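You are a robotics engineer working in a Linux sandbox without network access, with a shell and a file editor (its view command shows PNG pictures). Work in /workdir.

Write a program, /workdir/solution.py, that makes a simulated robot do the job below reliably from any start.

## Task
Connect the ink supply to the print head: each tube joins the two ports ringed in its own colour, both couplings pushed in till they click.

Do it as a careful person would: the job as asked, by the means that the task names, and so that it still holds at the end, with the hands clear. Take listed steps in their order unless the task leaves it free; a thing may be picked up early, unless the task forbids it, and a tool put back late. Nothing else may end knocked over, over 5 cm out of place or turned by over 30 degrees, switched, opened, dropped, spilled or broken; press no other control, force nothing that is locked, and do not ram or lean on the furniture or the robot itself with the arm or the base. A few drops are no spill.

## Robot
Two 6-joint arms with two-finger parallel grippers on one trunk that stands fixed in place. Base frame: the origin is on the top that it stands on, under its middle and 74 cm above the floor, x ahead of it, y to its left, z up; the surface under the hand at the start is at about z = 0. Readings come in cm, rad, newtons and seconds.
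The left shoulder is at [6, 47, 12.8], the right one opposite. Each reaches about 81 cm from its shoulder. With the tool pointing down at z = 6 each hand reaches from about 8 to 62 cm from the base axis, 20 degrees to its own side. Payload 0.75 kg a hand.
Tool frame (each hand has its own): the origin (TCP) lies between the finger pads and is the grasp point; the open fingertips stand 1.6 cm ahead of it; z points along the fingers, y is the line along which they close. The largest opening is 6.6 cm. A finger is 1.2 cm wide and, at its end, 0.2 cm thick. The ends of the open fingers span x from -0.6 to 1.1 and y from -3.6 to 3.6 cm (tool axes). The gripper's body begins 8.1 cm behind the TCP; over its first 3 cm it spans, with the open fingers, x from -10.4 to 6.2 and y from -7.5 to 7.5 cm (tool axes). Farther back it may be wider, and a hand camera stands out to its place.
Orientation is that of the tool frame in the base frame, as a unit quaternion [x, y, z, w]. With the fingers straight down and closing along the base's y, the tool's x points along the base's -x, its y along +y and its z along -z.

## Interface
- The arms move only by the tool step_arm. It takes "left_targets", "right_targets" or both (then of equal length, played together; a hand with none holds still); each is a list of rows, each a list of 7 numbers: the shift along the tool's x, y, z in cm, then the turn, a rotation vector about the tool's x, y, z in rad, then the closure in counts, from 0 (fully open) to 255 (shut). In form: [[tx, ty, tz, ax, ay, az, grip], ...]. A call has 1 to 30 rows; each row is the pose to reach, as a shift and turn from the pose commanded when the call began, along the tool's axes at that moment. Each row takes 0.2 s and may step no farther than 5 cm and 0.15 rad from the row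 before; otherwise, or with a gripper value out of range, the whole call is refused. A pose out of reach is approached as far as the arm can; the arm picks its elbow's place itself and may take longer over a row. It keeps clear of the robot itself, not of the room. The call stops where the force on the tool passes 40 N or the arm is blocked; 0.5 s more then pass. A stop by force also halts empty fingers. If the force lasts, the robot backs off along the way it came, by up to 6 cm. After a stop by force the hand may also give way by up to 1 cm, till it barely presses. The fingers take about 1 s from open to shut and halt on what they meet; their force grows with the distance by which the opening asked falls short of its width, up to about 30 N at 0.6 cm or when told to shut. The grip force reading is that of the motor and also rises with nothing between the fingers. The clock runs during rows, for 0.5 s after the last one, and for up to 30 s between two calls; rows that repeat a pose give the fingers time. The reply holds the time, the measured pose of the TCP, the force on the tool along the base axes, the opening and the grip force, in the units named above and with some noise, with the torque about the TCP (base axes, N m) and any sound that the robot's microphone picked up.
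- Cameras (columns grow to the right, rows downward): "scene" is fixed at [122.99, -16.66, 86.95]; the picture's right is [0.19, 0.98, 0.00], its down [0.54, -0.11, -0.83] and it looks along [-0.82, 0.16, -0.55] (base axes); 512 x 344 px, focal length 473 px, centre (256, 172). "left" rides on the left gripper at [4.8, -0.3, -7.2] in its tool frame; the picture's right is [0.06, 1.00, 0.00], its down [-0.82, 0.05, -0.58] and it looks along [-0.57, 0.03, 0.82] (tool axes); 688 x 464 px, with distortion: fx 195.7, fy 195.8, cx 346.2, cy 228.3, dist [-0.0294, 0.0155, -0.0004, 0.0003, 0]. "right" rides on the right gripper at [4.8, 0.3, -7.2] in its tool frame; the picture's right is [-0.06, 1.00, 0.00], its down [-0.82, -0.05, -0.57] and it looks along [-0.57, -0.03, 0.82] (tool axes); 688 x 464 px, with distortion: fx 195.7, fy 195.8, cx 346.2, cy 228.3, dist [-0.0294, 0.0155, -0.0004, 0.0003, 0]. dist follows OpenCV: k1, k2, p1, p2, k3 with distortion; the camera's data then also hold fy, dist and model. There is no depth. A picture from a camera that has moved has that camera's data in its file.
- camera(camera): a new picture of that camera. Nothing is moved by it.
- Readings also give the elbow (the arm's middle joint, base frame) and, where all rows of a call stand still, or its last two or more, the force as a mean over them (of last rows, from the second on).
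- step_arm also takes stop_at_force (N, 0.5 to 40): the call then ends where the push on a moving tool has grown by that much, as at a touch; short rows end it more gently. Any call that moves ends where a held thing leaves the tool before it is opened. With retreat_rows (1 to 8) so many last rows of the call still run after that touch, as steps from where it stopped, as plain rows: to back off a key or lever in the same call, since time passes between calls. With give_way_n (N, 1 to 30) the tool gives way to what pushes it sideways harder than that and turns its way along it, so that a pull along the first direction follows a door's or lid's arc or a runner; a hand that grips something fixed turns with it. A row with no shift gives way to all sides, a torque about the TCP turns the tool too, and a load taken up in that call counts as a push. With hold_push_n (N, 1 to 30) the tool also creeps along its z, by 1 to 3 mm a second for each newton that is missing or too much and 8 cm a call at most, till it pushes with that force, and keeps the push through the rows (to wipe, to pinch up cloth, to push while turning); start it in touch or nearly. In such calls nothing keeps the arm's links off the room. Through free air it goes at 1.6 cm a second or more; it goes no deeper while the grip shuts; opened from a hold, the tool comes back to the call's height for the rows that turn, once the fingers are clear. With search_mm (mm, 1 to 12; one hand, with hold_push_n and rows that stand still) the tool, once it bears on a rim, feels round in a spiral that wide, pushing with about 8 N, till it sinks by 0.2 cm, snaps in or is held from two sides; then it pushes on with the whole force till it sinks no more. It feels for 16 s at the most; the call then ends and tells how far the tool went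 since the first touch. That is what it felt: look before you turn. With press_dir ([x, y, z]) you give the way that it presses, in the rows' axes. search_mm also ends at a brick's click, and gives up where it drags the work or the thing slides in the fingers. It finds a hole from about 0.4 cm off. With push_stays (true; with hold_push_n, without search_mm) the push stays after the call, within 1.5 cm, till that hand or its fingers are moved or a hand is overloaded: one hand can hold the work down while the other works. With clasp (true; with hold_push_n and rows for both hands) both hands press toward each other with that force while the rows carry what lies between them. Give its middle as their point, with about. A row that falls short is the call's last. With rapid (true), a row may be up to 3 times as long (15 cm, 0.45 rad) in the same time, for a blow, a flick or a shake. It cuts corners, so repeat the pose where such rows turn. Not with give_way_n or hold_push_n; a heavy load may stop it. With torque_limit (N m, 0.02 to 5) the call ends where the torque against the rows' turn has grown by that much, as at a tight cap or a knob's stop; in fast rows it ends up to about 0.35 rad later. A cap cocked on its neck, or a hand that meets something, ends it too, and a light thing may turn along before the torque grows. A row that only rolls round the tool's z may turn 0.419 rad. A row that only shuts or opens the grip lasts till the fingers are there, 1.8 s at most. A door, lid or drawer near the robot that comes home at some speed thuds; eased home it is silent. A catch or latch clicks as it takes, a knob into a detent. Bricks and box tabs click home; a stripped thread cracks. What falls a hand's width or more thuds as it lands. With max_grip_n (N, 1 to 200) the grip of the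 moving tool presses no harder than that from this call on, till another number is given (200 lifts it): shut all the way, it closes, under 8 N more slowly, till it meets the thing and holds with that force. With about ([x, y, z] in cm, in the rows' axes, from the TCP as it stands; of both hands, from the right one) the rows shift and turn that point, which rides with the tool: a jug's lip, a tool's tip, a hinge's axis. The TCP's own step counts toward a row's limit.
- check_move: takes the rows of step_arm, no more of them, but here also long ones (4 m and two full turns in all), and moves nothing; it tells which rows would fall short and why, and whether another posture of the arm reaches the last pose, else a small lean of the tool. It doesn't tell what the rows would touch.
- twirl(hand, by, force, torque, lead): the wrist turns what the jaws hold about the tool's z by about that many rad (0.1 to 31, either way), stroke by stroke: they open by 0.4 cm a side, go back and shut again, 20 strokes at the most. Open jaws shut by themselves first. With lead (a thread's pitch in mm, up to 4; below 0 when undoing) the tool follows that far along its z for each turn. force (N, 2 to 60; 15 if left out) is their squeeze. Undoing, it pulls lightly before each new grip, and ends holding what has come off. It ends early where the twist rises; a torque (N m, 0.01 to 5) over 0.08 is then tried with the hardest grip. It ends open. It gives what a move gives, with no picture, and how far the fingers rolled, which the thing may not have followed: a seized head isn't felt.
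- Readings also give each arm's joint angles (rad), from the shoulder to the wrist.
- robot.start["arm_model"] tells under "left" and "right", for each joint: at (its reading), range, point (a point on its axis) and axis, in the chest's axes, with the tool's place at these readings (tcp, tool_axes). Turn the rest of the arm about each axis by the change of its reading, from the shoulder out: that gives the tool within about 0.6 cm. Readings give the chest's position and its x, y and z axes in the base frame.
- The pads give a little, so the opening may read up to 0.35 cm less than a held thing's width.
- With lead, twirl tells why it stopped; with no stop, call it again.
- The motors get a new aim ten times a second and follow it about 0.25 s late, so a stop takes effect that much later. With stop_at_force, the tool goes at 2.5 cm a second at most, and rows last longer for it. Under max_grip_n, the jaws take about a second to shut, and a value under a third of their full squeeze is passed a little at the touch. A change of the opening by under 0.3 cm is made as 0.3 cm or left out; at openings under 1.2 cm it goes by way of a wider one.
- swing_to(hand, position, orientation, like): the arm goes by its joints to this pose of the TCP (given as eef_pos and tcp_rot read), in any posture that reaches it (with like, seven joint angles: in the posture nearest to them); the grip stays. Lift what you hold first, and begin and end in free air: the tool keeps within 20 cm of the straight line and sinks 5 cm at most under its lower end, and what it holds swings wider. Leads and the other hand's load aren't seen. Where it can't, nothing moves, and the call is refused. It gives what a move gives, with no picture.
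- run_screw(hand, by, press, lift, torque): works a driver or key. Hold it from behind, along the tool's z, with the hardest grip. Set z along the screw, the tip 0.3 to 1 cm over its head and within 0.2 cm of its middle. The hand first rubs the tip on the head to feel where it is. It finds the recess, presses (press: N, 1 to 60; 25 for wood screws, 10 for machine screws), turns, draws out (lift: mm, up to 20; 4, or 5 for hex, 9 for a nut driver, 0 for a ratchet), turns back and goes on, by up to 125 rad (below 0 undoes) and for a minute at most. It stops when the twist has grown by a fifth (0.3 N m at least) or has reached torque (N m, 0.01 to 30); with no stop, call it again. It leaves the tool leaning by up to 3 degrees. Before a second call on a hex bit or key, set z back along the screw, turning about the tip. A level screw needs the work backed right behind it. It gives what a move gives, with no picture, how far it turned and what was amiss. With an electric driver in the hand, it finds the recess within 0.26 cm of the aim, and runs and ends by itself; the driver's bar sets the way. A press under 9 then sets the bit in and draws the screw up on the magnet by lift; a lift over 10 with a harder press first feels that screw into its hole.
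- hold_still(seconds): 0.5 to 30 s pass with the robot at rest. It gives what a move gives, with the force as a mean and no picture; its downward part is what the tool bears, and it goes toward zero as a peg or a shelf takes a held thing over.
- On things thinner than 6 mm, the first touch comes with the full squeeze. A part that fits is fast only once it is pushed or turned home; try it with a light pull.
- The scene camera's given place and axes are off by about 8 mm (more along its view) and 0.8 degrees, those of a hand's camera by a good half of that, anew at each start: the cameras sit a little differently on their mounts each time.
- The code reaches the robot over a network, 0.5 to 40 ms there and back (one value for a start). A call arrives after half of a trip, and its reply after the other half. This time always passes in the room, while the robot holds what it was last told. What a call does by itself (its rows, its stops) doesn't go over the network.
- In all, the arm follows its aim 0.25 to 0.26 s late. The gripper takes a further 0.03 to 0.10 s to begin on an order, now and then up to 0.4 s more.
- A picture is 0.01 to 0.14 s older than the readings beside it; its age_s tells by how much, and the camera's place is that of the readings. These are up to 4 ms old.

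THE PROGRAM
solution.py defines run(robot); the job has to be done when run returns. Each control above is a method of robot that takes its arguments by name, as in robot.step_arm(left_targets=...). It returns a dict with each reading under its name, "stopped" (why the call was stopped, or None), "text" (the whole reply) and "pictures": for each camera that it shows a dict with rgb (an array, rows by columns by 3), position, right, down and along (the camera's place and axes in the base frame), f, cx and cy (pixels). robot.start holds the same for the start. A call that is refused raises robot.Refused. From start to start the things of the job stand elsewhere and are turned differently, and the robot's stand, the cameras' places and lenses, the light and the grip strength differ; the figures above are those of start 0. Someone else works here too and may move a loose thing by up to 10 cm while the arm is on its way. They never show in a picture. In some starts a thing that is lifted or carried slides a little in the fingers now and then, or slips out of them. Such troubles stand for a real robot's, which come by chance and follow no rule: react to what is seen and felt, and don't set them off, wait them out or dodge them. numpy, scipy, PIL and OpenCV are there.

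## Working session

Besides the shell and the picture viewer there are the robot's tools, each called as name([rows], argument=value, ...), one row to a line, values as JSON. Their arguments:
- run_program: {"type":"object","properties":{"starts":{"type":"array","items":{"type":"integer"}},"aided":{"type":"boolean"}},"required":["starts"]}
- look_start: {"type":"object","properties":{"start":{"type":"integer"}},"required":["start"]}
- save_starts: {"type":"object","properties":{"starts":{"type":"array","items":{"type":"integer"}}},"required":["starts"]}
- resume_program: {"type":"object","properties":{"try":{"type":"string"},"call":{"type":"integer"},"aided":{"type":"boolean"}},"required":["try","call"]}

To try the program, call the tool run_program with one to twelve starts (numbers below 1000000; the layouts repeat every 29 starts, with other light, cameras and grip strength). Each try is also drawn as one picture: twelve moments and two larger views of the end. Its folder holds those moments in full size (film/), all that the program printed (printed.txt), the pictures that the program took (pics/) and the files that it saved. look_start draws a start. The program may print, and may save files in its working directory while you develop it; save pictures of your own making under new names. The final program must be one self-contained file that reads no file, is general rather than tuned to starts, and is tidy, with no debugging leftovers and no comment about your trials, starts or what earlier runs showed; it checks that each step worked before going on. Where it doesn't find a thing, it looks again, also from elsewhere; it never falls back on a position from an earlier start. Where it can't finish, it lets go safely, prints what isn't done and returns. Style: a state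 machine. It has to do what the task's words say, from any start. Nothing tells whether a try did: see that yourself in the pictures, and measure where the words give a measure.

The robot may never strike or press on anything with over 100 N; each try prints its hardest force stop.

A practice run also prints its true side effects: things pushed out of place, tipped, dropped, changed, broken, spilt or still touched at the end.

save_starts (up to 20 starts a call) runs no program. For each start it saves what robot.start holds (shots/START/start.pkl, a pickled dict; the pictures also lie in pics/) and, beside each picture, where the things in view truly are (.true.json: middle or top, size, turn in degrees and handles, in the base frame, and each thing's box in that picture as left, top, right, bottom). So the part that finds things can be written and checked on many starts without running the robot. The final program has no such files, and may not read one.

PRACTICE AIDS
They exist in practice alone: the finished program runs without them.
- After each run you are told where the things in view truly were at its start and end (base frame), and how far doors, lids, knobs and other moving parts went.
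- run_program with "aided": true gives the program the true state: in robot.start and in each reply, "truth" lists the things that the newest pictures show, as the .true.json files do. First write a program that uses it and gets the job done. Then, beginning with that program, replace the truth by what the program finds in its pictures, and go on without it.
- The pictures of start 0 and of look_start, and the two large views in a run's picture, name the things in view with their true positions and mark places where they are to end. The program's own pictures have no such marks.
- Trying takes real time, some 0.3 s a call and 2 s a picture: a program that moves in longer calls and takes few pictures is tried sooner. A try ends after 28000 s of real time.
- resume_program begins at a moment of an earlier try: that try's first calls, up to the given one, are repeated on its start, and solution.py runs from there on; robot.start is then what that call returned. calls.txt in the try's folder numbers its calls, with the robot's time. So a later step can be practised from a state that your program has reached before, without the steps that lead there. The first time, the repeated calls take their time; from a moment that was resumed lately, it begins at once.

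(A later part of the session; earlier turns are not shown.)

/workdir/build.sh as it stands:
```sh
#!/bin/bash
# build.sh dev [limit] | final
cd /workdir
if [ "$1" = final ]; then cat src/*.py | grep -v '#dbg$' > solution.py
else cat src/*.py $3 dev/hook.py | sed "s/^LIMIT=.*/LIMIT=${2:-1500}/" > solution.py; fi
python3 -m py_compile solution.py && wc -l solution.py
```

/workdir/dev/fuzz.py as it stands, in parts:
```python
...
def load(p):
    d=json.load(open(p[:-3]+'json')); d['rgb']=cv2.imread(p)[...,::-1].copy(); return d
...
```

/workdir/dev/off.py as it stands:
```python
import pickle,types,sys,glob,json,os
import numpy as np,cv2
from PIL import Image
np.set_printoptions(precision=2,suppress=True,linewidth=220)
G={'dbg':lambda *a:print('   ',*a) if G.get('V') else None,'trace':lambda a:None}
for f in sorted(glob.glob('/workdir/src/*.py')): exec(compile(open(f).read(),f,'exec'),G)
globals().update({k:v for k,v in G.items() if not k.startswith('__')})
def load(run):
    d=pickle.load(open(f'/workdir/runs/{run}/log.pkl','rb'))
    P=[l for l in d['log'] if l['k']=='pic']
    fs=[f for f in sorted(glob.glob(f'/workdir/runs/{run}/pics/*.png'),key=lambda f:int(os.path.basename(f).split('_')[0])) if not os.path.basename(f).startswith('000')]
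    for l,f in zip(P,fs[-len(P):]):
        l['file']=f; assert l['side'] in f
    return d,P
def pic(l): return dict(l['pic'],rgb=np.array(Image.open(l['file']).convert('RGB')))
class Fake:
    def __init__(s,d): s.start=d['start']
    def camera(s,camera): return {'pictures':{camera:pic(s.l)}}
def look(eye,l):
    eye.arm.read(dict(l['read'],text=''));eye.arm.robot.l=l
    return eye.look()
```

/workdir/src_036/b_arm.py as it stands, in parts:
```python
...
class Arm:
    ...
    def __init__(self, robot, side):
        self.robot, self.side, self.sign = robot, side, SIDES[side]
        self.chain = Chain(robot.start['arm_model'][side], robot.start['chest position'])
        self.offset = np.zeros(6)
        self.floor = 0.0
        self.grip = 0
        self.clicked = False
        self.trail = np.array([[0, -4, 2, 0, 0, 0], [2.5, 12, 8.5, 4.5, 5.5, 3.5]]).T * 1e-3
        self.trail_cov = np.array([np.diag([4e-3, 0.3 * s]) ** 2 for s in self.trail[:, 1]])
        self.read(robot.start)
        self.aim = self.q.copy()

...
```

run_program(starts=[7012,7013,7014,7015,7016,7017,7018,7019,7020,7021,7022,7023])

```text
start 7012: the program ran to its end; ended at 651 s after 497 calls; force stops 0; side effects: none; picture: runs/036_start7012/film.png
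truly, at the start (base frame, cm): yellow ink tube middle [43.7, 8.3, 0.3]; yellow coupling middle [43.9, -18.0, 0.7], turned -180.0 degrees; yellow coupling middle [43.7, 34.6, 0.7], turned 0.0 degrees; black ink tube middle [40.2, -1.5, 0.3]; black coupling middle [41.6, -27.7, 0.7], turned -177.0 degrees; black coupling middle [39.0, 24.7, 0.7], turned 3.0 degrees; green ink tube middle [34.9, 7.1, 0.3]; green coupling middle [34.0, -19.2, 0.7], turned 178.0 degrees; green coupling middle [35.9, 33.3, 0.7], turned 179.0 degrees; pink ink tube middle [27.9, -10.9, 0.3]; pink coupling middle [24.8, -37.0, 0.7], turned -7.0 degrees; pink coupling middle [30.3, 15.3, 0.7], turned 175.0 degrees; white ink tube middle [24.5, 7.0, 0.3]; white coupling middle [23.6, -18.9, 0.7], turned 167.0 degrees; white coupling middle [22.6, 33.1, 0.7], turned 179.0 degrees; blue ink tube middle [27.2, 10.5, 0.4]
truly, at the end (base frame, cm): yellow ink tube middle [26.6, 4.9, 2.9]; yellow coupling middle [17.2, -14.3, 4.0], turned 37.0 degrees; yellow coupling middle [17.2, 24.5, 4.0], turned 92.0 degrees; black ink tube middle [27.1, -9.1, 2.5]; black coupling middle [17.2, -27.8, 4.0], turned 94.0 degrees; black coupling middle [17.2, 9.3, 4.0], turned 86.0 degrees; green ink tube middle [29.6, 7.3, 1.7]; green coupling middle [17.2, -5.2, 4.0], turned 95.0 degrees; green coupling middle [17.2, 20.7, 4.0], turned 91.0 degrees; pink ink tube middle [28.5, -3.5, 1.6]; pink coupling middle [17.2, -18.7, 4.0], turned 91.0 degrees; pink coupling middle [17.2, 5.5, 4.0], turned -90.0 degrees; white ink tube middle [29.6, -0.4, 1.6]; white coupling middle [17.2, -9.8, 4.0], turned 89.0 degrees; white coupling middle [17.2, 13.1, 4.0], turned -44.0 degrees; blue ink tube middle [25.6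, -3.2, 2.0]

start 7013: the program ran to its end; ended at 739 s after 568 calls; force stops 0; side effects: none; picture: runs/036_start7013/film.png
truly, at the start (base frame, cm): yellow ink tube middle [41.5, 13.0, 0.3]; yellow coupling middle [43.1, -13.2, 0.7], turned -176.0 degrees; yellow coupling middle [39.9, 39.2, 0.7], turned 3.0 degrees; black ink tube middle [37.5, -7.9, 0.3]; black coupling middle [36.2, -34.2, 0.7], turned 179.0 degrees; black coupling middle [38.9, 18.3, 0.7], turned -3.0 degrees; green ink tube middle [36.4, 0.8, 0.3]; green coupling middle [38.1, -25.3, 0.8], turned 105.0 degrees; green coupling middle [36.0, 27.1, 0.7], turned -1.0 degrees; pink ink tube middle [30.4, -1.9, 0.3]; pink coupling middle [30.3, -28.2, 0.7], turned 0.0 degrees; pink coupling middle [30.4, 24.4, 0.7], turned 180.0 degrees; white ink tube middle [27.2, 0.2, 0.3]; white coupling middle [27.2, -26.1, 0.7], turned -167.0 degrees; white coupling middle [27.1, 26.4, 0.7], turned 0.0 degrees; blue ink tube middle [19.7, -8.4, 0.3]
truly, at the end (base frame, cm): yellow ink tube middle [26.5, 5.0, 2.8]; yellow coupling middle [17.2, -14.3, 4.0], turned -86.0 degrees; yellow coupling middle [17.2, 24.5, 4.0], turned 93.0 degrees; black ink tube middle [27.0, -8.0, 2.6]; black coupling middle [17.2, -27.7, 4.0], turned 91.0 degrees; black coupling middle [17.2, 9.3, 4.0], turned 90.0 degrees; green ink tube middle [27.5, 3.5, 2.3]; green coupling middle [17.2, -5.3, 4.0], turned 90.0 degrees; green coupling middle [17.2, 20.7, 4.0], turned 90.0 degrees; pink ink tube middle [29.7, -6.2, 1.6]; pink coupling middle [17.2, -18.8, 3.9], turned 103.0 degrees; pink coupling middle [17.2, 5.5, 4.0], turned -86.0 degrees; white ink tube middle [29.8, 1.5, 1.5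]; white coupling middle [17.2, -9.8, 4.0], turned -97.0 degrees; white coupling middle [17.2, 13.1, 4.0], turned 89.0 degrees; blue ink tube middle [25.6, -3.0, 1.6]

start 7014: the program ran to its end; ended at 744 s after 575 calls; force stops 0; side effects: none; picture: runs/036_start7014/film.png
truly, at the start (base frame, cm): yellow ink tube middle [41.3, 11.4, 0.5]; yellow coupling middle [41.0, -14.8, 0.7], turned -179.0 degrees; yellow coupling middle [41.8, 37.7, 0.7], turned 2.0 degrees; black ink tube middle [43.6, -2.2, 0.6]; black coupling middle [46.1, -28.3, 0.7], turned -172.0 degrees; black coupling middle [40.4, 23.8, 0.7], turned 17.0 degrees; green ink tube middle [35.1, 7.1, 0.3]; green coupling middle [34.8, -19.2, 0.7], turned 180.0 degrees; green coupling middle [35.4, 33.4, 0.7], turned -180.0 degrees; pink ink tube middle [24.8, -12.0, 0.3]; pink coupling middle [26.7, -38.1, 0.7], turned 178.0 degrees; pink coupling middle [21.6, 14.0, 0.7], turned -179.0 degrees; white ink tube middle [25.1, 10.1, 0.3]; white coupling middle [28.2, -16.0, 0.7], turned 5.0 degrees; white coupling middle [21.9, 36.1, 0.7], turned 6.0 degrees; blue ink tube middle [25.3, -4.9, 0.5]
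truly, at the end (base frame, cm): yellow ink tube middle [25.5, 4.9, 3.0]; yellow coupling middle [17.2, -14.3, 4.0], turned 91.0 degrees; yellow coupling middle [17.2, 24.5, 4.0], turned 77.0 degrees; black ink tube middle [26.4, -9.5, 2.8]; black coupling middle [17.2, -27.7, 4.0], turned -90.0 degrees; black coupling middle [17.2, 9.3, 4.0], turned -90.0 degrees; green ink tube middle [29.5, 7.4, 1.6]; green coupling middle [17.2, -5.3, 4.0], turned 141.0 degrees; green coupling middle [17.2, 20.7, 4.0], turned 87.0 degrees; pink ink tube middle [27.6, -4.1, 1.8]; pink coupling middle [17.2, -18.8, 4.0], turned 90.0 degrees; pink coupling middle [17.2, 5.5, 4.0], turned 90.0 degrees; white ink tube middle [27.7, 0.6, 1.7]; white coupling middle [17.2, -9.8, 4.0], turned -92.0 degrees; white coupling middle [17.2, 13.1, 4.0], turned -90.0 degrees; blue ink tube middle [26.1, -3.0, 1.9]

start 7015: the program ran to its end; ended at 618 s after 481 calls; force stops 0; side effects: none; picture: runs/036_start7015/film.png
truly, at the start (base frame, cm): yellow ink tube middle [40.9, 7.3, 0.3]; yellow coupling middle [41.9, -18.9, 0.7], turned -178.0 degrees; yellow coupling middle [40.0, 33.6, 0.7], turned 2.0 degrees; black ink tube middle [35.6, -6.0, 0.3]; black coupling middle [34.3, -32.2, 0.7], turned 177.0 degrees; black coupling middle [37.0, 20.3, 0.7], turned -3.0 degrees; green ink tube middle [37.6, 0.1, 0.3]; green coupling middle [36.2, -26.1, 0.7], turned 177.0 degrees; green coupling middle [39.0, 26.4, 0.7], turned 178.0 degrees; pink ink tube middle [30.6, -4.2, 0.4]; pink coupling middle [28.8, -30.4, 0.7], turned 175.0 degrees; pink coupling middle [29.2, 21.8, 0.8], turned 26.0 degrees; white ink tube middle [31.8, 15.6, 0.3]; white coupling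 middle [26.7, -10.2, 0.7], turned 171.0 degrees; white coupling middle [36.5, 41.4, 0.7], turned -10.0 degrees; blue ink tube middle [22.9, 0.6, 0.3]
truly, at the end (base frame, cm): yellow ink tube middle [26.5, 4.9, 2.9]; yellow coupling middle [17.2, -14.3, 4.0], turned -90.0 degrees; yellow coupling middle [17.2, 24.5, 4.0], turned 101.0 degrees; black ink tube middle [27.2, -9.3, 2.4]; black coupling middle [17.2, -27.7, 4.0], turned -175.0 degrees; black coupling middle [17.2, 9.3, 4.0], turned 96.0 degrees; green ink tube middle [29.6, 7.8, 1.8]; green coupling middle [17.2, -5.3, 4.0], turned 90.0 degrees; green coupling middle [17.2, 20.7, 4.0], turned 85.0 degrees; pink ink tube middle [29.7, -6.5, 1.7]; pink coupling middle [17.2, -18.8, 4.0], turned -95.0 degrees; pink coupling middle [17.2, 5.5, 4.0], turned 88.0 degrees; white ink tube middle [29.8, 1.1, 1.6]; white coupling middle [17.2, -9.8, 4.0], turned -93.0 degrees; white coupling middle [17.2, 13.1, 4.0], turned -88.0 degrees; blue ink tube middle [25.3, -3.2, 1.7]

start 7016: the program ran to its end; ended at 752 s after 585 calls; force stops 0; side effects: none; picture: runs/036_start7016/film.png
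truly, at the start (base frame, cm): yellow ink tube middle [44.5, 3.8, 0.3]; yellow coupling middle [44.5, -22.5, 0.7], turned -180.0 degrees; yellow coupling middle [44.6, 30.0, 0.7], turned 0.0 degrees; black ink tube middle [32.6, -14.3, 0.3]; black coupling middle [28.9, -40.2, 0.7], turned -10.0 degrees; black coupling middle [40.7, 10.1, 0.7], turned 133.0 degrees; green ink tube middle [38.0, 3.7, 0.3]; green coupling middle [35.3, -22.0, 0.7], turned 161.0 degrees; green coupling middle [39.4, 29.7, 0.7], turned 168.0 degrees; pink ink tube middle [30.3, -2.5, 0.3]; pink coupling middle [29.1, -28.8, 0.7], turned -3.0 degrees; pink coupling middle [31.4, 23.7, 0.7], turned 178.0 degrees; white ink tube middle [26.0, 11.1, 0.3]; white coupling middle [18.6, -14.1, 0.7], turned -17.0 degrees; white coupling middle [32.4, 36.6, 0.7], turned -16.0 degrees; blue ink tube middle [21.8, 5.3, 0.4]
truly, at the end (base frame, cm): yellow ink tube middle [26.5, 5.1, 3.0]; yellow coupling middle [17.2, -14.3, 4.0], turned 90.0 degrees; yellow coupling middle [17.2, 24.5, 4.0], turned 89.0 degrees; black ink tube middle [27.0, -9.1, 2.3]; black coupling middle [17.3, -27.8, 4.1], turned -73.0 degrees; black coupling middle [17.2, 9.3, 4.0], turned -90.0 degrees; green ink tube middle [29.6, 7.7, 1.8]; green coupling middle [17.2, -5.3, 4.0], turned 91.0 degrees; green coupling middle [17.3, 20.7, 4.0], turned 97.0 degrees; pink ink tube middle [29.7, -6.6, 1.5]; pink coupling middle [17.2, -18.8, 4.0], turned -92.0 degrees; pink coupling middle [17.2, 5.5, 4.0], turned 88.0 degrees; white ink tube middle [27.7, 2.7, 1.8]; white coupling middle [17.2, -9.8, 4.0], turned 90.0 degrees; white coupling middle [17.2, 13.1, 4.0], turned 91.0 degrees; blue ink tube middle [25.9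, -3.0, 1.9]

start 7017: the program ran to its end; ended at 685 s after 529 calls; force stops 0; side effects: none; picture: runs/036_start7017/film.png
truly, at the start (base frame, cm): yellow ink tube middle [43.3, 9.0, 0.3]; yellow coupling middle [42.6, -17.3, 0.7], turned 179.0 degrees; yellow coupling middle [44.0, 35.3, 0.7], turned -2.0 degrees; black ink tube middle [40.4, -5.1, 0.3]; black coupling middle [40.9, -31.4, 0.7], turned -179.0 degrees; black coupling middle [40.2, 21.2, 0.7], turned 1.0 degrees; green ink tube middle [33.7, 14.6, 0.3]; green coupling middle [37.0, -11.4, 0.7], turned -168.0 degrees; green coupling middle [32.9, 40.8, 0.7], turned 1.0 degrees; pink ink tube middle [32.2, -7.6, 0.4]; pink coupling middle [32.2, -33.6, 0.7], turned 2.0 degrees; pink coupling middle [38.1, 17.4, 0.7], turned 148.0 degrees; white ink tube middle [28.0, 13.6, 0.3]; white coupling middle [28.5, -12.6, 0.7], turned -118.0 degrees; white coupling middle [27.3, 39.9, 0.7], turned 0.0 degrees; blue ink tube middle [25.7, 6.0, 0.4]
truly, at the end (base frame, cm): yellow ink tube middle [26.6, 5.0, 3.0]; yellow coupling middle [17.2, -14.3, 4.0], turned -90.0 degrees; yellow coupling middle [17.3, 24.5, 4.1], turned 103.0 degrees; black ink tube middle [27.2, -9.2, 2.5]; black coupling middle [17.2, -27.8, 4.0], turned 93.0 degrees; black coupling middle [17.2, 9.3, 4.0], turned 86.0 degrees; green ink tube middle [29.5, 7.6, 1.7]; green coupling middle [17.2, -5.3, 4.0], turned 121.0 degrees; green coupling middle [17.2, 20.7, 4.0], turned -87.0 degrees; pink ink tube middle [29.7, -6.8, 1.6]; pink coupling middle [17.2, -18.8, 4.0], turned -92.0 degrees; pink coupling middle [17.2, 5.5, 4.0], turned -88.0 degrees; white ink tube middle [28.0, 3.8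, 1.7]; white coupling middle [17.2, -9.8, 4.0], turned 94.0 degrees; white coupling middle [17.2, 13.1, 4.0], turned 90.0 degrees; blue ink tube middle [26.0, -2.8, 1.9]

start 7018: the program ran to its end; ended at 683 s after 520 calls; force stops 0; side effects: none; picture: runs/036_start7018/film.png
truly, at the start (base frame, cm): yellow ink tube middle [38.9, 15.7, 0.3]; yellow coupling middle [41.6, -10.4, 0.7], turned -171.0 degrees; yellow coupling middle [36.0, 41.8, 0.7], turned 5.0 degrees; black ink tube middle [38.6, -7.7, 0.3]; black coupling middle [38.2, -33.9, 0.7], turned -1.0 degrees; black coupling middle [41.0, 18.3, 0.8], turned 143.0 degrees; green ink tube middle [32.7, 10.5, 0.3]; green coupling middle [36.0, -15.5, 0.7], turned -173.0 degrees; green coupling middle [29.2, 36.6, 0.7], turned -172.0 degrees; pink ink tube middle [25.6, -4.9, 0.4]; pink coupling middle [33.1, -29.3, 0.7], turned -177.0 degrees; pink coupling middle [20.4, 19.2, 0.7], turned -19.0 degrees; white ink tube middle [29.4, 9.7, 0.4]; white coupling middle [24.2, -14.8, 0.8], turned 108.0 degrees; white coupling middle [25.0, 35.1, 0.7], turned 16.0 degrees; blue ink tube middle [23.6, -7.0, 0.3]
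truly, at the end (base frame, cm): yellow ink tube middle [26.5, 5.0, 2.9]; yellow coupling middle [17.2, -14.2, 4.0], turned 91.0 degrees; yellow coupling middle [17.2, 24.5, 4.0], turned 89.0 degrees; black ink tube middle [27.2, -8.9, 2.4]; black coupling middle [17.2, -27.8, 4.0], turned 90.0 degrees; black coupling middle [17.2, 9.3, 4.0], turned 91.0 degrees; green ink tube middle [29.5, 7.7, 1.7]; green coupling middle [17.2, -5.3, 4.0], turned 92.0 degrees; green coupling middle [17.2, 20.7, 4.0], turned 76.0 degrees; pink ink tube middle [27.0, -3.6, 1.7]; pink coupling middle [17.2, -18.8, 4.0], turned -90.0 degrees; pink coupling middle [17.2, 5.5, 4.0], turned -90.0 degrees; white ink tube middle [29.9, 1.7, 1.6]; white coupling middle [17.2, -9.8, 4.0], turned -94.0 degrees; white coupling middle [17.2, 13.1, 4.0], turned 86.0 degrees; blue ink tube middle [25.8, -3.1, 1.8]

start 7019: the program ran to its end; ended at 764 s after 584 calls; force stops 0; side effects: none; picture: runs/036_start7019/film.png
truly, at the start (base frame, cm): yellow ink tube middle [42.8, 3.1, 0.3]; yellow coupling middle [43.6, -23.2, 0.7], turned -178.0 degrees; yellow coupling middle [42.1, 29.4, 0.7], turned 2.0 degrees; black ink tube middle [39.9, -4.7, 0.3]; black coupling middle [40.4, -31.0, 0.7], turned -179.0 degrees; black coupling middle [39.5, 21.6, 0.7], turned 1.0 degrees; green ink tube middle [32.8, 10.1, 0.3]; green coupling middle [33.1, -16.1, 0.7], turned -179.0 degrees; green coupling middle [32.5, 36.4, 0.7], turned -178.0 degrees; pink ink tube middle [25.6, -5.5, 0.4]; pink coupling middle [31.5, -30.3, 0.7], turned -3.0 degrees; pink coupling middle [17.1, 19.1, 0.7], turned -171.0 degrees; white ink tube middle [28.8, 3.2, 0.5]; white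 coupling middle [24.1, -20.7, 0.7], turned 140.0 degrees; white coupling middle [19.1, 25.7, 0.7], turned 45.0 degrees; blue ink tube middle [22.8, 6.4, 0.3]
truly, at the end (base frame, cm): yellow ink tube middle [26.6, 5.2, 2.9]; yellow coupling middle [17.2, -14.2, 4.0], turned 88.0 degrees; yellow coupling middle [17.2, 24.5, 4.0], turned 96.0 degrees; black ink tube middle [27.2, -9.3, 2.5]; black coupling middle [17.2, -27.8, 4.0], turned 73.0 degrees; black coupling middle [17.2, 9.3, 4.0], turned 88.0 degrees; green ink tube middle [29.5, 6.9, 1.8]; green coupling middle [17.2, -5.3, 4.0], turned 92.0 degrees; green coupling middle [17.2, 20.7, 4.0], turned -110.0 degrees; pink ink tube middle [29.6, -6.4, 1.7]; pink coupling middle [17.2, -18.8, 4.0], turned -90.0 degrees; pink coupling middle [17.2, 5.5, 4.0], turned -90.0 degrees; white ink tube middle [29.9, 1.2, 1.7]; white coupling middle [17.3, -9.8, 3.9], turned 100.0 degrees; white coupling middle [17.2, 13.1, 4.0], turned 89.0 degrees; blue ink tube middle [25.5, -3.2, 1.6]

start 7020: the program ran to its end; ended at 725 s after 556 calls; force stops 0; side effects: none; picture: runs/036_start7020/film.png
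truly, at the start (base frame, cm): yellow ink tube middle [37.3, 11.7, 0.3]; yellow coupling middle [46.9, -12.6, 0.7], turned 21.0 degrees; yellow coupling middle [32.4, 37.0, 0.7], turned 178.0 degrees; black ink tube middle [39.7, 5.8, 0.4]; black coupling middle [37.6, -20.2, 0.7], turned 180.0 degrees; black coupling middle [39.3, 31.8, 0.7], turned 13.0 degrees; green ink tube middle [37.6, 2.1, 0.3]; green coupling middle [41.2, -22.7, 0.7], turned 167.0 degrees; green coupling middle [33.7, 26.9, 0.7], turned 48.0 degrees; pink ink tube middle [25.2, -7.9, 0.4]; pink coupling middle [30.2, -33.6, 0.7], turned 8.0 degrees; pink coupling middle [17.5, 17.1, 0.7], turned -158.0 degrees; white ink tube middle [25.4, 9.9, 0.4]; white coupling middle [23.9, -16.1, 0.7], turned 152.0 degrees; white coupling middle [24.0, 36.2, 0.7], turned 3.0 degrees; blue ink tube middle [21.4, 0.5, 0.3]
truly, at the end (base frame, cm): yellow ink tube middle [26.8, 5.1, 2.7]; yellow coupling middle [17.2, -14.3, 4.0], turned 90.0 degrees; yellow coupling middle [17.2, 24.5, 4.0], turned 90.0 degrees; black ink tube middle [27.1, -9.1, 2.3]; black coupling middle [17.2, -27.8, 4.0], turned 61.0 degrees; black coupling middle [17.2, 9.3, 4.0], turned -90.0 degrees; green ink tube middle [28.2, 6.0, 2.2]; green coupling middle [17.2, -5.3, 4.0], turned -99.0 degrees; green coupling middle [17.2, 20.7, 4.0], turned 88.0 degrees; pink ink tube middle [29.7, -6.8, 1.5]; pink coupling middle [17.2, -18.8, 4.0], turned 91.0 degrees; pink coupling middle [17.2, 5.5, 4.0], turned 89.0 degrees; white ink tube middle [29.8, 1.8, 1.5]; white coupling middle [17.2, -9.8, 4.0], turned 93.0 degrees; white coupling middle [17.2, 13.1, 4.0], turned 71.0 degrees; blue ink tube middle [25.5, -3.2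, 1.6]

start 7021: the program ran to its end; ended at 785 s after 613 calls; force stops 0; side effects: none; picture: runs/036_start7021/film.png
truly, at the start (base frame, cm): yellow ink tube middle [39.4, 12.1, 0.3]; yellow coupling middle [41.2, -14.1, 0.7], turned -176.0 degrees; yellow coupling middle [37.7, 38.3, 0.7], turned 4.0 degrees; black ink tube middle [39.7, -9.6, 0.3]; black coupling middle [41.4, -35.8, 0.7], turned -176.0 degrees; black coupling middle [38.2, 16.6, 0.7], turned 3.0 degrees; green ink tube middle [33.0, 11.7, 0.3]; green coupling middle [35.1, -13.9, 0.7], turned 170.0 degrees; green coupling middle [32.0, 37.3, 0.7], turned 165.0 degrees; pink ink tube middle [31.7, 0.7, 0.4]; pink coupling middle [33.0, -25.3, 0.7], turned 11.0 degrees; pink coupling middle [33.2, 26.8, 0.7], turned 179.0 degrees; white ink tube middle [25.8, 8.5, 0.3]; white coupling middle [29.3, -17.6, 0.7], turned 1.0 degrees; white coupling middle [22.2, 34.5, 0.7], turned 7.0 degrees; blue ink tube middle [23.1, -5.3, 0.3]
truly, at the end (base frame, cm): yellow ink tube middle [26.8, 5.2, 2.7]; yellow coupling middle [17.2, -14.2, 4.0], turned 84.0 degrees; yellow coupling middle [17.2, 24.5, 4.0], turned -106.0 degrees; black ink tube middle [27.1, -9.2, 2.3]; black coupling middle [17.2, -27.7, 4.0], turned 126.0 degrees; black coupling middle [17.2, 9.3, 3.9], turned 81.0 degrees; green ink tube middle [28.1, 5.6, 2.3]; green coupling middle [17.2, -5.3, 4.0], turned 93.0 degrees; green coupling middle [17.2, 20.7, 4.0], turned -41.0 degrees; pink ink tube middle [29.7, -6.9, 1.6]; pink coupling middle [17.2, -18.8, 4.0], turned -93.0 degrees; pink coupling middle [17.2, 5.5, 4.0], turned 84.0 degrees; white ink tube middle [29.8, 2.2, 1.5]; white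 coupling middle [17.2, -9.8, 4.0], turned 146.0 degrees; white coupling middle [17.2, 13.1, 4.0], turned 88.0 degrees; blue ink tube middle [25.3, -3.2, 1.7]

start 7022: the program ran to its end; ended at 1673 s after 1213 calls; force stops 0; side effects: none; picture: runs/036_start7022/film.png
truly, at the start (base frame, cm): yellow ink tube middle [41.7, 6.3, 0.3]; yellow coupling middle [42.9, -20.0, 0.7], turned -177.0 degrees; yellow coupling middle [40.6, 32.5, 0.7], turned 2.0 degrees; black ink tube middle [34.5, -13.6, 0.3]; black coupling middle [31.4, -39.2, 0.7], turned -176.0 degrees; black coupling middle [38.7, 12.1, 0.7], turned 3.0 degrees; green ink tube middle [34.0, 6.7, 0.5]; green coupling middle [37.5, -19.0, 0.7], turned -163.0 degrees; green coupling middle [34.4, 32.9, 0.7], turned 3.0 degrees; pink ink tube middle [31.2, -2.5, 0.4]; pink coupling middle [34.9, -28.2, 0.7], turned -170.0 degrees; pink coupling middle [30.5, 23.7, 0.7], turned 3.0 degrees; white ink tube middle [26.4, 12.1, 0.3]; white coupling middle [27.3, -14.1, 0.7], turned -9.0 degrees; white coupling middle [25.4, 38.4, 0.7], turned 2.0 degrees; blue ink tube middle [24.5, -6.5, 0.3]
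truly, at the end (base frame, cm): yellow ink tube middle [26.9, 5.1, 2.8]; yellow coupling middle [17.2, -14.2, 4.0], turned -87.0 degrees; yellow coupling middle [17.3, 24.4, 4.0], turned -98.0 degrees; black ink tube middle [26.6, -9.0, 2.5]; black coupling middle [17.2, -27.7, 4.0], turned 167.0 degrees; black coupling middle [17.2, 9.3, 4.0], turned -89.0 degrees; green ink tube middle [28.2, 5.6, 2.2]; green coupling middle [17.2, -5.3, 4.0], turned 92.0 degrees; green coupling middle [17.2, 20.7, 4.0], turned 87.0 degrees; pink ink tube middle [29.6, -6.3, 1.5]; pink coupling middle [17.2, -18.8, 4.0], turned 93.0 degrees; pink coupling middle [17.2, 5.5, 4.0], turned 65.0 degrees; white ink tube middle [29.8, 1.5, 1.6]; white coupling middle [17.2, -9.8, 4.0], turned -91.0 degrees; white coupling middle [17.2, 13.1, 4.0], turned -89.0 degrees; blue ink tube middle [25.5, -3.2, 1.6]

start 7023: the program ran to its end; ended at 739 s after 567 calls; force stops 0; side effects: none; picture: runs/036_start7023/film.png
truly, at the start (base frame, cm): yellow ink tube middle [40.2, 4.8, 0.3]; yellow coupling middle [42.1, -21.3, 0.7], turned -175.0 degrees; yellow coupling middle [38.5, 31.0, 0.7], turned 2.0 degrees; black ink tube middle [37.5, -4.5, 0.4]; black coupling middle [34.5, -30.6, 0.7], turned -5.0 degrees; black coupling middle [40.4, 21.6, 0.7], turned 128.0 degrees; green ink tube middle [33.2, 5.1, 0.3]; green coupling middle [33.9, -21.2, 0.7], turned -177.0 degrees; green coupling middle [36.1, 31.0, 0.7], turned 165.0 degrees; pink ink tube middle [37.6, -2.5, 0.4]; pink coupling middle [41.8, -28.4, 0.7], turned 5.0 degrees; pink coupling middle [35.3, 23.5, 0.7], turned 176.0 degrees; white ink tube middle [30.1, 16.8, 0.3]; white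 coupling middle [31.9, -9.2, 0.7], turned 14.0 degrees; white coupling middle [31.8, 42.9, 0.7], turned -5.0 degrees; blue ink tube middle [26.5, 7.8, 0.3]
truly, at the end (base frame, cm): yellow ink tube middle [26.6, 5.0, 2.7]; yellow coupling middle [17.3, -14.2, 3.9], turned -159.0 degrees; yellow coupling middle [17.2, 24.5, 4.0], turned 92.0 degrees; black ink tube middle [27.2, -9.4, 2.4]; black coupling middle [17.2, -27.7, 4.0], turned -92.0 degrees; black coupling middle [17.2, 9.3, 4.0], turned 91.0 degrees; green ink tube middle [29.5, 7.2, 1.7]; green coupling middle [17.2, -5.3, 4.0], turned 90.0 degrees; green coupling middle [17.2, 20.7, 4.0], turned -71.0 degrees; pink ink tube middle [29.7, -5.6, 1.9]; pink coupling middle [17.2, -18.8, 4.0], turned 89.0 degrees; pink coupling middle [17.2, 5.5, 4.0], turned 90.0 degrees; white ink tube middle [29.9, 1.6, 1.6]; white coupling middle [17.2, -9.8, 4.0], turned -144.0 degrees; white coupling middle [17.2, 13.1, 4.0], turned 88.0 degrees; blue ink tube middle [25.4, -3.2, 1.7]
```

View /workdir/runs/036_start7022/film.png

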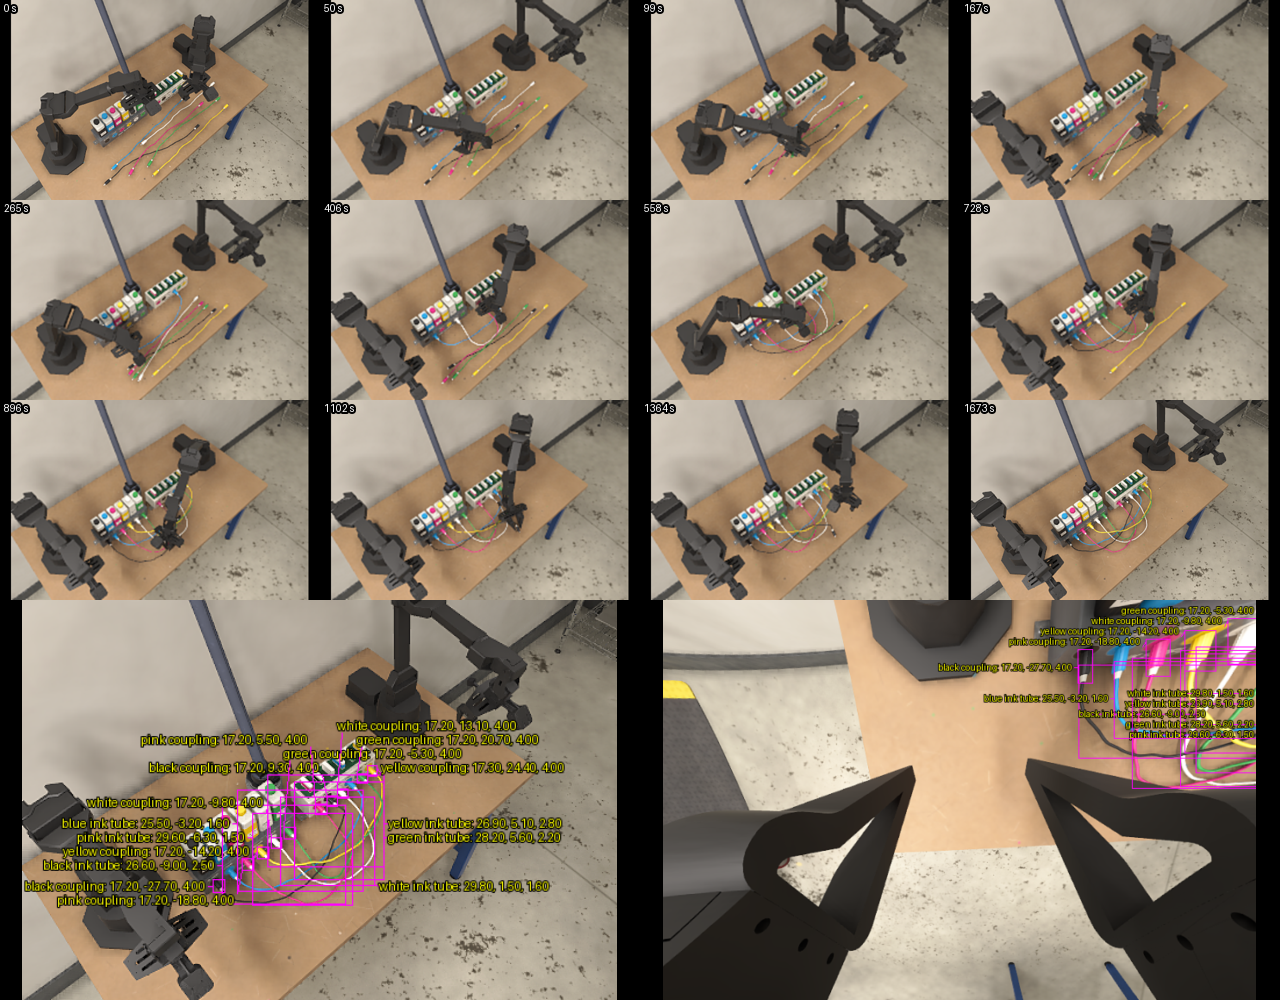

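```bash
cd /workdir && ls runs/036_start7022 runs/036_start7022/film; wc -c runs/036_start70*/printed.txt | tail -13; sed -n '1,6p;300,306p' runs/036_start7022/calls.txt | cut -c1-220; cat dev/pp.py
```

```text
runs/036_start7022:
calls.txt
film
film.png
pics
printed.txt
solution.py

runs/036_start7022/film:
00_0s.png
01_50s.png
02_99s.png
03_167s.png
04_265s.png
05_406s.png
06_558s.png
07_728s.png
08_896s.png
09_1102s.png
10_1364s.png
11_1673s.png
0 runs/036_start7012/printed.txt
0 runs/036_start7013/printed.txt
0 runs/036_start7014/printed.txt
0 runs/036_start7015/printed.txt
0 runs/036_start7016/printed.txt
0 runs/036_start7017/printed.txt
0 runs/036_start7018/printed.txt
0 runs/036_start7019/printed.txt
0 runs/036_start7020/printed.txt
0 runs/036_start7021/printed.txt
0 runs/036_start7022/printed.txt
0 runs/036_start7023/printed.txt
0 total
1 2.5 s step_arm
2 4.5 s step_arm
3 4.5 s camera
4 6.0 s step_arm
5 6.1 s camera
6 8.2 s step_arm
300 389.7 s camera
301 391.1 s step_arm
302 393.2 s step_arm
303 394.3 s step_arm
304 395.0 s step_arm
305 395.1 s camera
306 396.4 s step_arm
import sys; sys.path.insert(0,'/workdir/dev')
from off import *
# pp.py run cols scale n1 n2 ...  : pictures at or just before these calls
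run=sys.argv[1]; cols=int(sys.argv[2]); sc=float(sys.argv[3]); d,P=load(run); T=[]
for n in sys.argv[4:]:
    l=[l for l in P if l['n']<=int(n)][-1]; im=pic(l)['rgb'][:380,60:628]
    im=np.ascontiguousarray(cv2.resize(im,None,fx=sc,fy=sc,interpolation=cv2.INTER_AREA))
    cv2.putText(im,'%d t%.0f %s'%(l['n'],l['read']['time'],np.round(l['read'][l['side']+'_eef_pos'])),(3,14),0,0.45,(255,0,0),1); T.append(im)
while len(T)%cols: T.append(T[0]*0)
Image.fromarray(np.vstack([np.hstack(T[i:i+cols]) for i in range(0,len(T),cols)])).save('/workdir/v/m.png')
```

```bash
cd /workdir && cat > dev/sheet.py <<'E'
import sys,glob,json,cv2,numpy as np
# sheet.py run t0 t1 cols scale [maxz] : hand pictures of a run between two times
run,t0,t1,cols,sc=sys.argv[1],float(sys.argv[2]),float(sys.argv[3]),int(sys.argv[4]),float(sys.argv[5]); mz=float(sys.argv[6]) if len(sys.argv)>6 else 99
calls=[l.split() for l in open(f'/workdir/runs/{run}/calls.txt') if 'camera' in l]
fs=sorted((f for f in glob.glob(f'/workdir/runs/{run}/pics/*.png') if not f.split('/')[-1].startswith('000')),key=lambda f:int(f.split('/')[-1].split('_')[0]))
T=[]
for c,f in zip(calls,fs):
    t=float(c[1]); p=json.load(open(f[:-3]+'json'))['position']
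    if t0<=t<=t1 and p[2]<mz:
        im=cv2.resize(cv2.imread(f)[:340,110:580],None,fx=sc,fy=sc,interpolation=cv2.INTER_AREA)
        cv2.putText(im,'%s t%.0f %s'%(c[0],t,np.round(p).astype(int)),(3,12),0,0.4,(0,0,255),1); T.append(im)
print(len(T))
while len(T)%cols: T.append(T[0]*0)
cv2.imwrite('/workdir/v/m.png',np.vstack([np.hstack(T[i:i+cols]) for i in range(0,len(T),cols)]))
E
python3 dev/sheet.py 036_start7022 560 1100 7 0.55 20
```

```text
32
```

View /workdir/v/m.png

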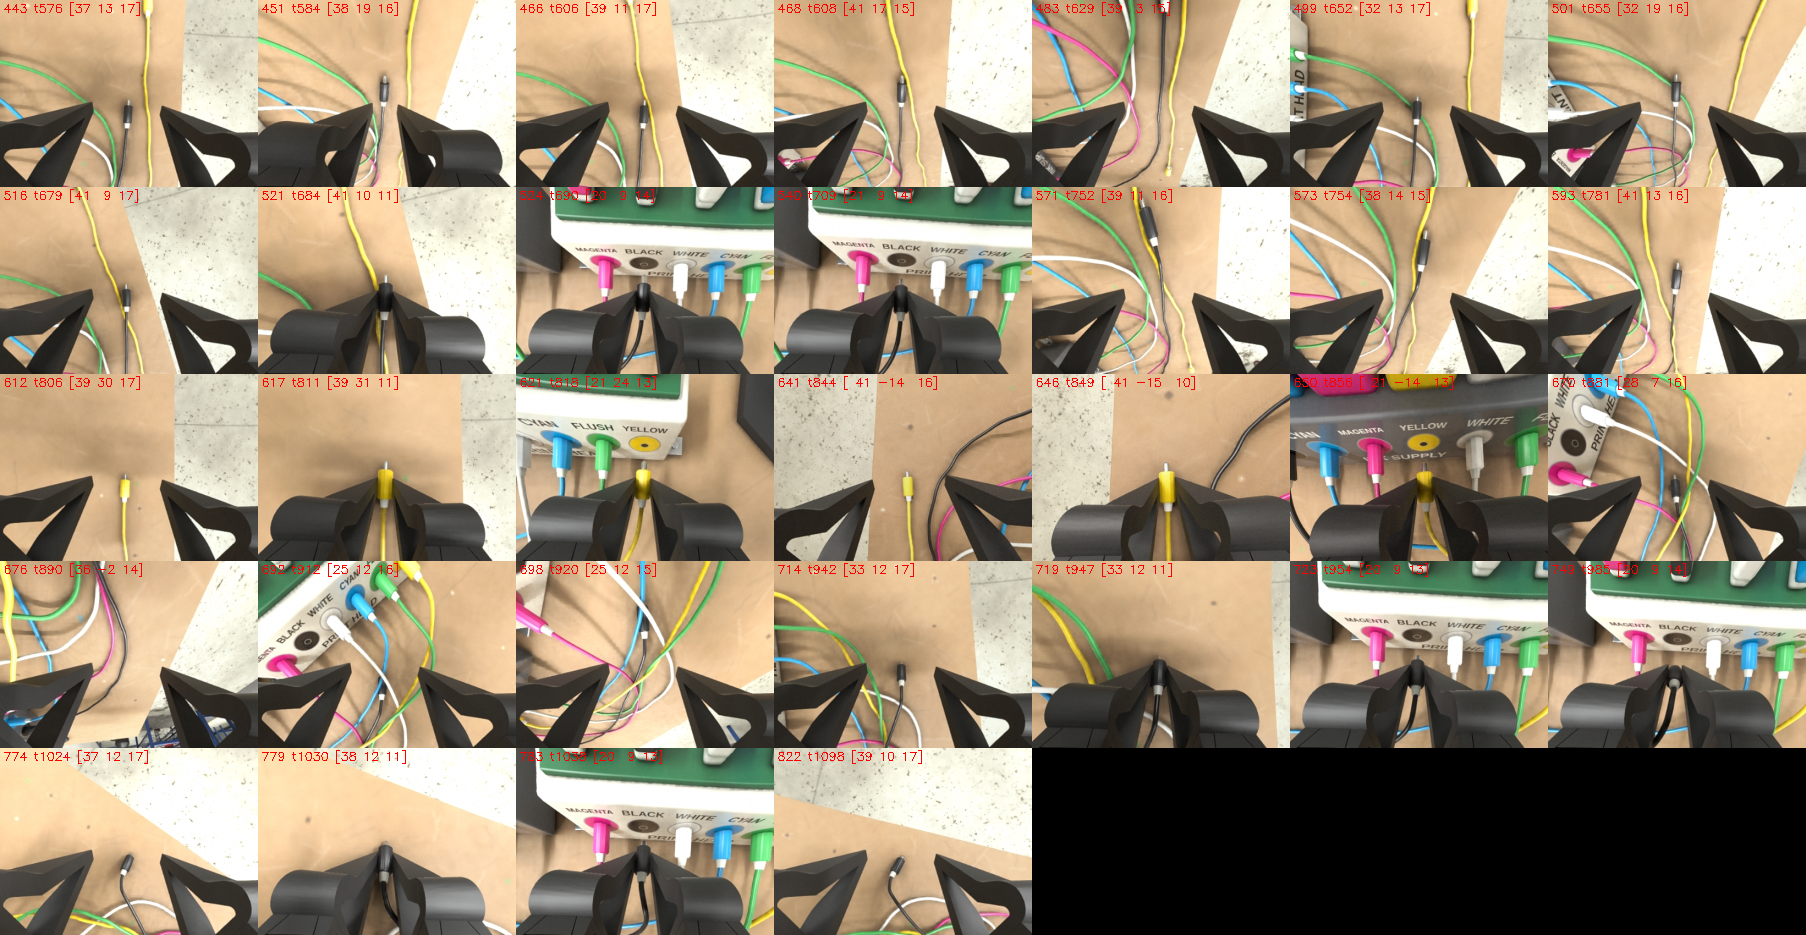

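```bash
cd /workdir && python3 dev/sheet.py 036_start7022 1090 1700 7 0.55 20
```

```text
28
```

View /workdir/v/m.png

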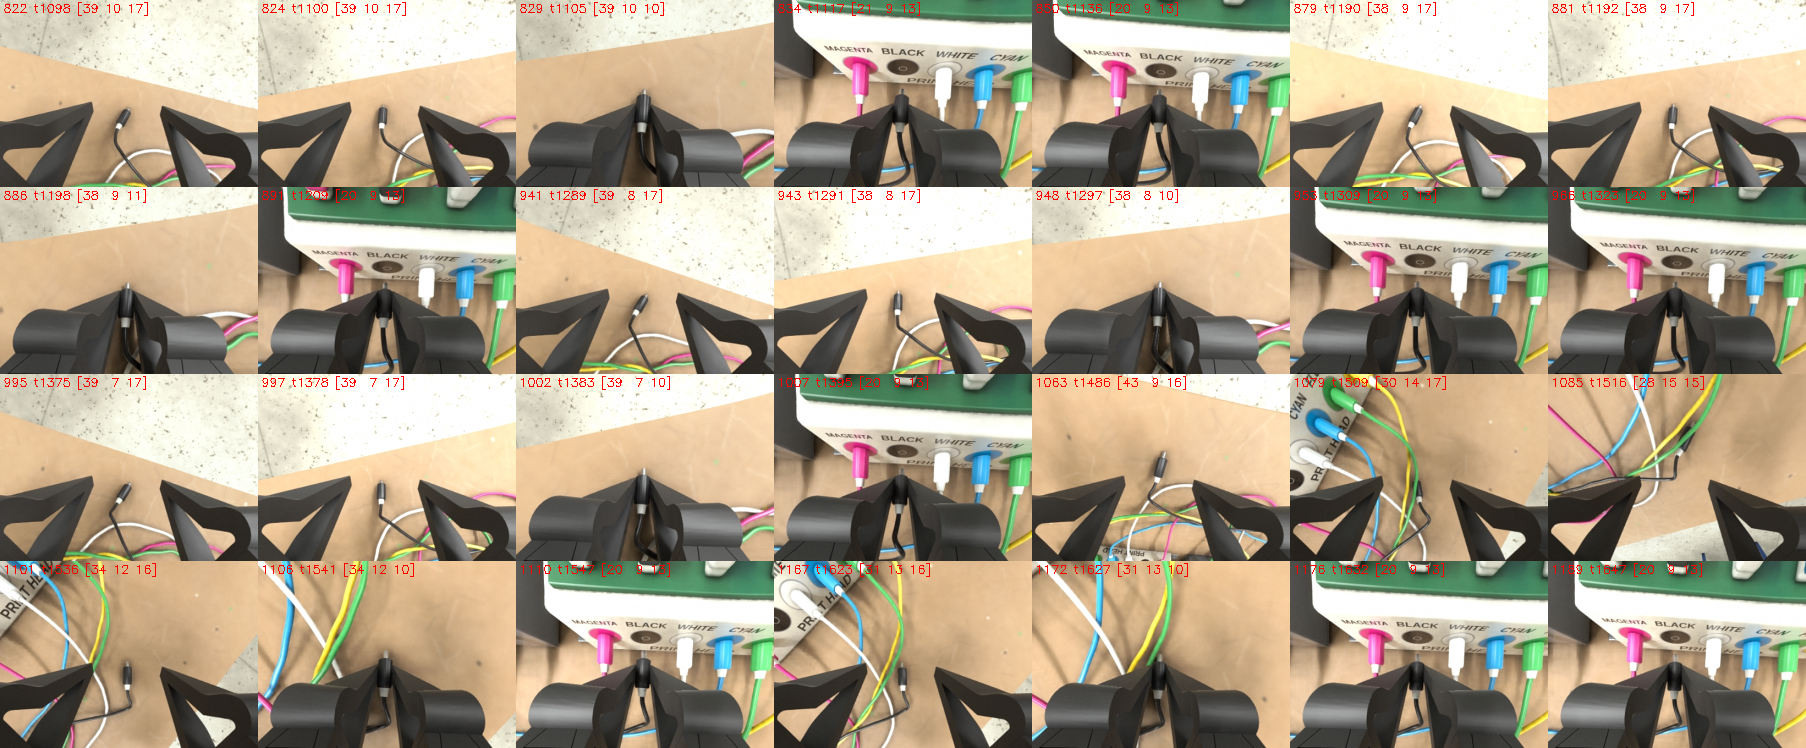

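```bash
cd /workdir && ./build.sh dev 1250
```

```text
1788 solution.py
```

run_program(starts=[7022], aided=true)

```text
start 7022: the program ran to its end; ended at 660 s after 513 calls; force stops 0; side effects: none; picture: runs/037_start7022/film.png
truly, at the start (base frame, cm): yellow ink tube middle [41.7, 6.3, 0.3]; yellow coupling middle [42.9, -20.0, 0.7], turned -177.0 degrees; yellow coupling middle [40.6, 32.5, 0.7], turned 2.0 degrees; black ink tube middle [34.5, -13.6, 0.3]; black coupling middle [31.4, -39.2, 0.7], turned -176.0 degrees; black coupling middle [38.7, 12.1, 0.7], turned 3.0 degrees; green ink tube middle [34.0, 6.7, 0.5]; green coupling middle [37.5, -19.0, 0.7], turned -163.0 degrees; green coupling middle [34.4, 32.9, 0.7], turned 3.0 degrees; pink ink tube middle [31.2, -2.5, 0.4]; pink coupling middle [34.9, -28.2, 0.7], turned -170.0 degrees; pink coupling middle [30.5, 23.7, 0.7], turned 3.0 degrees; white ink tube middle [26.4, 12.1, 0.3]; white coupling middle [27.3, -14.1, 0.7], turned -9.0 degrees; white coupling middle [25.4, 38.4, 0.7], turned 2.0 degrees; blue ink tube middle [24.5, -6.5, 0.3]
truly, at the end (base frame, cm): yellow ink tube middle [26.6, 5.0, 2.9]; yellow coupling middle [17.2, -14.3, 4.0], turned 111.0 degrees; yellow coupling middle [17.2, 24.5, 4.0], turned 92.0 degrees; black ink tube middle [27.2, -9.3, 2.5]; black coupling middle [17.2, -27.8, 4.0], turned 115.0 degrees; black coupling middle [17.3, 9.3, 4.0], turned 105.0 degrees; green ink tube middle [29.5, 7.8, 1.8]; green coupling middle [17.2, -5.3, 4.0], turned -90.0 degrees; green coupling middle [17.2, 20.7, 4.0], turned -90.0 degrees; pink ink tube middle [29.7, -6.3, 1.7]; pink coupling middle [17.2, -18.8, 4.0], turned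 93.0 degrees; pink coupling middle [17.2, 5.5, 4.0], turned 72.0 degrees; white ink tube middle [29.8, 1.9, 1.7]; white coupling middle [17.2, -9.8, 4.0], turned -91.0 degrees; white coupling middle [17.2, 13.1, 4.0], turned -90.0 degrees; blue ink tube middle [25.4, -3.1, 1.7]
calls 513 sim 659.8 real 1390 cpu 18
```

```bash
cd /workdir && ls dev; cat dev/off.py | head -60; python3 dev/notes.py 037_start7022 0 700 | grep -v STATE | grep -iv "survey\|seen" | head -150
```

```text
am11.py
an1.py
an2.py
an3.py
an4.py
an5.py
base.py
base2.py
checks.pkl
e1.py
e2.py
e3.py
e4.py
e5.py
ed.py
fuzz.py
held.py
hook.py
inject.py
kin.py
lay.py
mont.py
notes.py
nt.sh
odd.sh
off.py
pp.py
pq.py
pv.py
scn.py
scn2.py
sheet.py
sounds.py
t1.py
t10.py
t11.py
t12.py
t13.py
t14.py
t15.py
t16.py
t17.py
t18.py
t19.py
t2.py
t20.py
t21.py
t22.py
t23.py
t24.py
t3.py
t30.py
t31.py
t4.py
t5.py
t6.py
t7.py
t8.py
t9.py
top.py
tri.py
vis.py
x1.py
x2.py
x3.py
x_nodefer.py
x_pinch.py
x_pull.py
x_res.py
x_sab.py
import pickle,types,sys,glob,json,os
import numpy as np,cv2
from PIL import Image
np.set_printoptions(precision=2,suppress=True,linewidth=220)
G={'dbg':lambda *a:print('   ',*a) if G.get('V') else None,'trace':lambda a:None}
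for f in sorted(glob.glob('/workdir/src/*.py')): exec(compile(open(f).read(),f,'exec'),G)
globals().update({k:v for k,v in G.items() if not k.startswith('__')})
def load(run):
    d=pickle.load(open(f'/workdir/runs/{run}/log.pkl','rb'))
    P=[l for l in d['log'] if l['k']=='pic']
    fs=[f for f in sorted(glob.glob(f'/workdir/runs/{run}/pics/*.png'),key=lambda f:int(os.path.basename(f).split('_')[0])) if not os.path.basename(f).startswith('000')]
    for l,f in zip(P,fs[-len(P):]):
        l['file']=f; assert l['side'] in f
    return d,P
def pic(l): return dict(l['pic'],rgb=np.array(Image.open(l['file']).convert('RGB')))
class Fake:
    def __init__(s,d): s.start=d['start']
    def camera(s,camera): return {'pictures':{camera:pic(s.l)}}
def look(eye,l):
    eye.arm.read(dict(l['read'],text=''));eye.arm.robot.l=l
    return eye.look()
===== 037_start7022
[62 81] R-yellow 43,-19,h273
[66 87] R-green 38,-18,h290 >shift to 38,-27,h-76/0.3 {down -0.09} took(-0.11,1.26)
[81 106] R-green 38,-27,h281
[85 112] R-blue 28,-32,h278
[89 116] R-white 27,-14,h272 >shift c0.07 to 40,-26,h-64/0.9 {down 0.05} took(-0.02,1.26)
[104 135] R-white 40,-26,h295
[109 144] L-black 38,11,h92 >shift
[119 156] L-black 38,11,h93 >shift >tug at 38,6,h90 to 37,25,h91/0.5 took(-0.03,0.25)
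[137 180] L-black 37,24,h92
[141 186] L-white 26,23,h99
[145 190] L-blue 21,19,h98 >shift [0 16]  to 29,28,h76/0.9 {down 0.05} took(-0.06,1.26)
[160 208] L-blue 29,28,h82
[164 215] L-blue 29,28,h83 >pick took(-0.17,1.26) sight | 12:0.88* OK
[191 249] R-blue 27,-27,h267 >pick took(-0.26,1.26) sight | 6:0.14 o0.33 12:1.00* OK
[220 287] L-white 26,23,h99 >pick took(-0.04,1.26) sight z3.9 t89 | 12:1.09* OK
[247 321] R-white 41,-29,h296 >pick took(0.09,1.26) sight z4.2 t90 | 6:-0.01 o0.19 14:0.89* OK
[276 360] L-pink 30,23,h92 >pick took(-0.04,1.26) sight z3.9 t90 | 6:0.11 o0.13 12:0.77* OK
[304 397] R-pink 36,-32,h279 >pick took(-0.08,1.23) sight z4.1 t90 | 12:0.95* OK
[330 430] R-black 33,-26,h251 >pick took(-0.02,1.26) sight z4.2 t90 | 6:-0.11 o0.10 12:0.78* OK
[358 465] L-black 37,15,h85 >pick took(-0.16,1.26) sight z3.8 t89 | 6:0.09 o0.11 6:0.11 o0.12 12:0.86* OK
[392 507] L-green 32,23,h105 >pick took(-0.09,1.26) sight z4.2 t89 | 6:0.13 o0.20 12:0.86* OK
[421 544] R-green 35,-24,h284 >pick took(-0.04,1.26) sight z4.0 t88 | 14:0.86* OK
[448 578] R-yellow 43,-19,h273 >pick took(-0.15,1.26) sight z4.3 t90 | 12:0.96* OK
[475 613] L-yellow 40,26,h87 >pick took(-0.23,1.26) sight z4.0 t89 | 6:0.06 o0.17 12:0.88* OK >check_ports {{}} >check_ports {{}} >check_ports >finish
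```

```bash
cd /workdir && python3 - <<'E'
import glob,cv2,json,numpy as np
run='036_start7022'
calls=[l.split() for l in open(f'runs/{run}/calls.txt') if 'camera' in l]
fs=sorted((f for f in glob.glob(f'runs/{run}/pics/*.png') if not f.split('/')[-1].startswith('000')),key=lambda f:int(f.split('/')[-1].split('_')[0]))
M={int(c[0]):f for c,f in zip(calls,fs)}
T=[]
for n in (521,524,540,719,723,748,779,783,829,834,850,886,891,948,953,966,1002,1007,1106,1110,1172,1176,1189,621):
    im=cv2.resize(cv2.imread(M[n])[100:290,295:405],None,fx=2.1,fy=2.1,interpolation=cv2.INTER_CUBIC)
    im=(255*(im/255.)**0.6).astype(np.uint8)
    cv2.putText(im,str(n),(3,14),0,0.55,(0,0,255),2); T.append(im)
cv2.imwrite('v/m2.png',np.vstack([np.hstack(T[i:i+8]) for i in range(0,24,8)]))
E
```

```text
Traceback (most recent call last):
  File "<stdin>", line 8, in <module>
KeyError: 748
```

View /workdir/v/m2.png

```text
The path /workdir/v/m2.png does not exist. Please provide a valid path.
```

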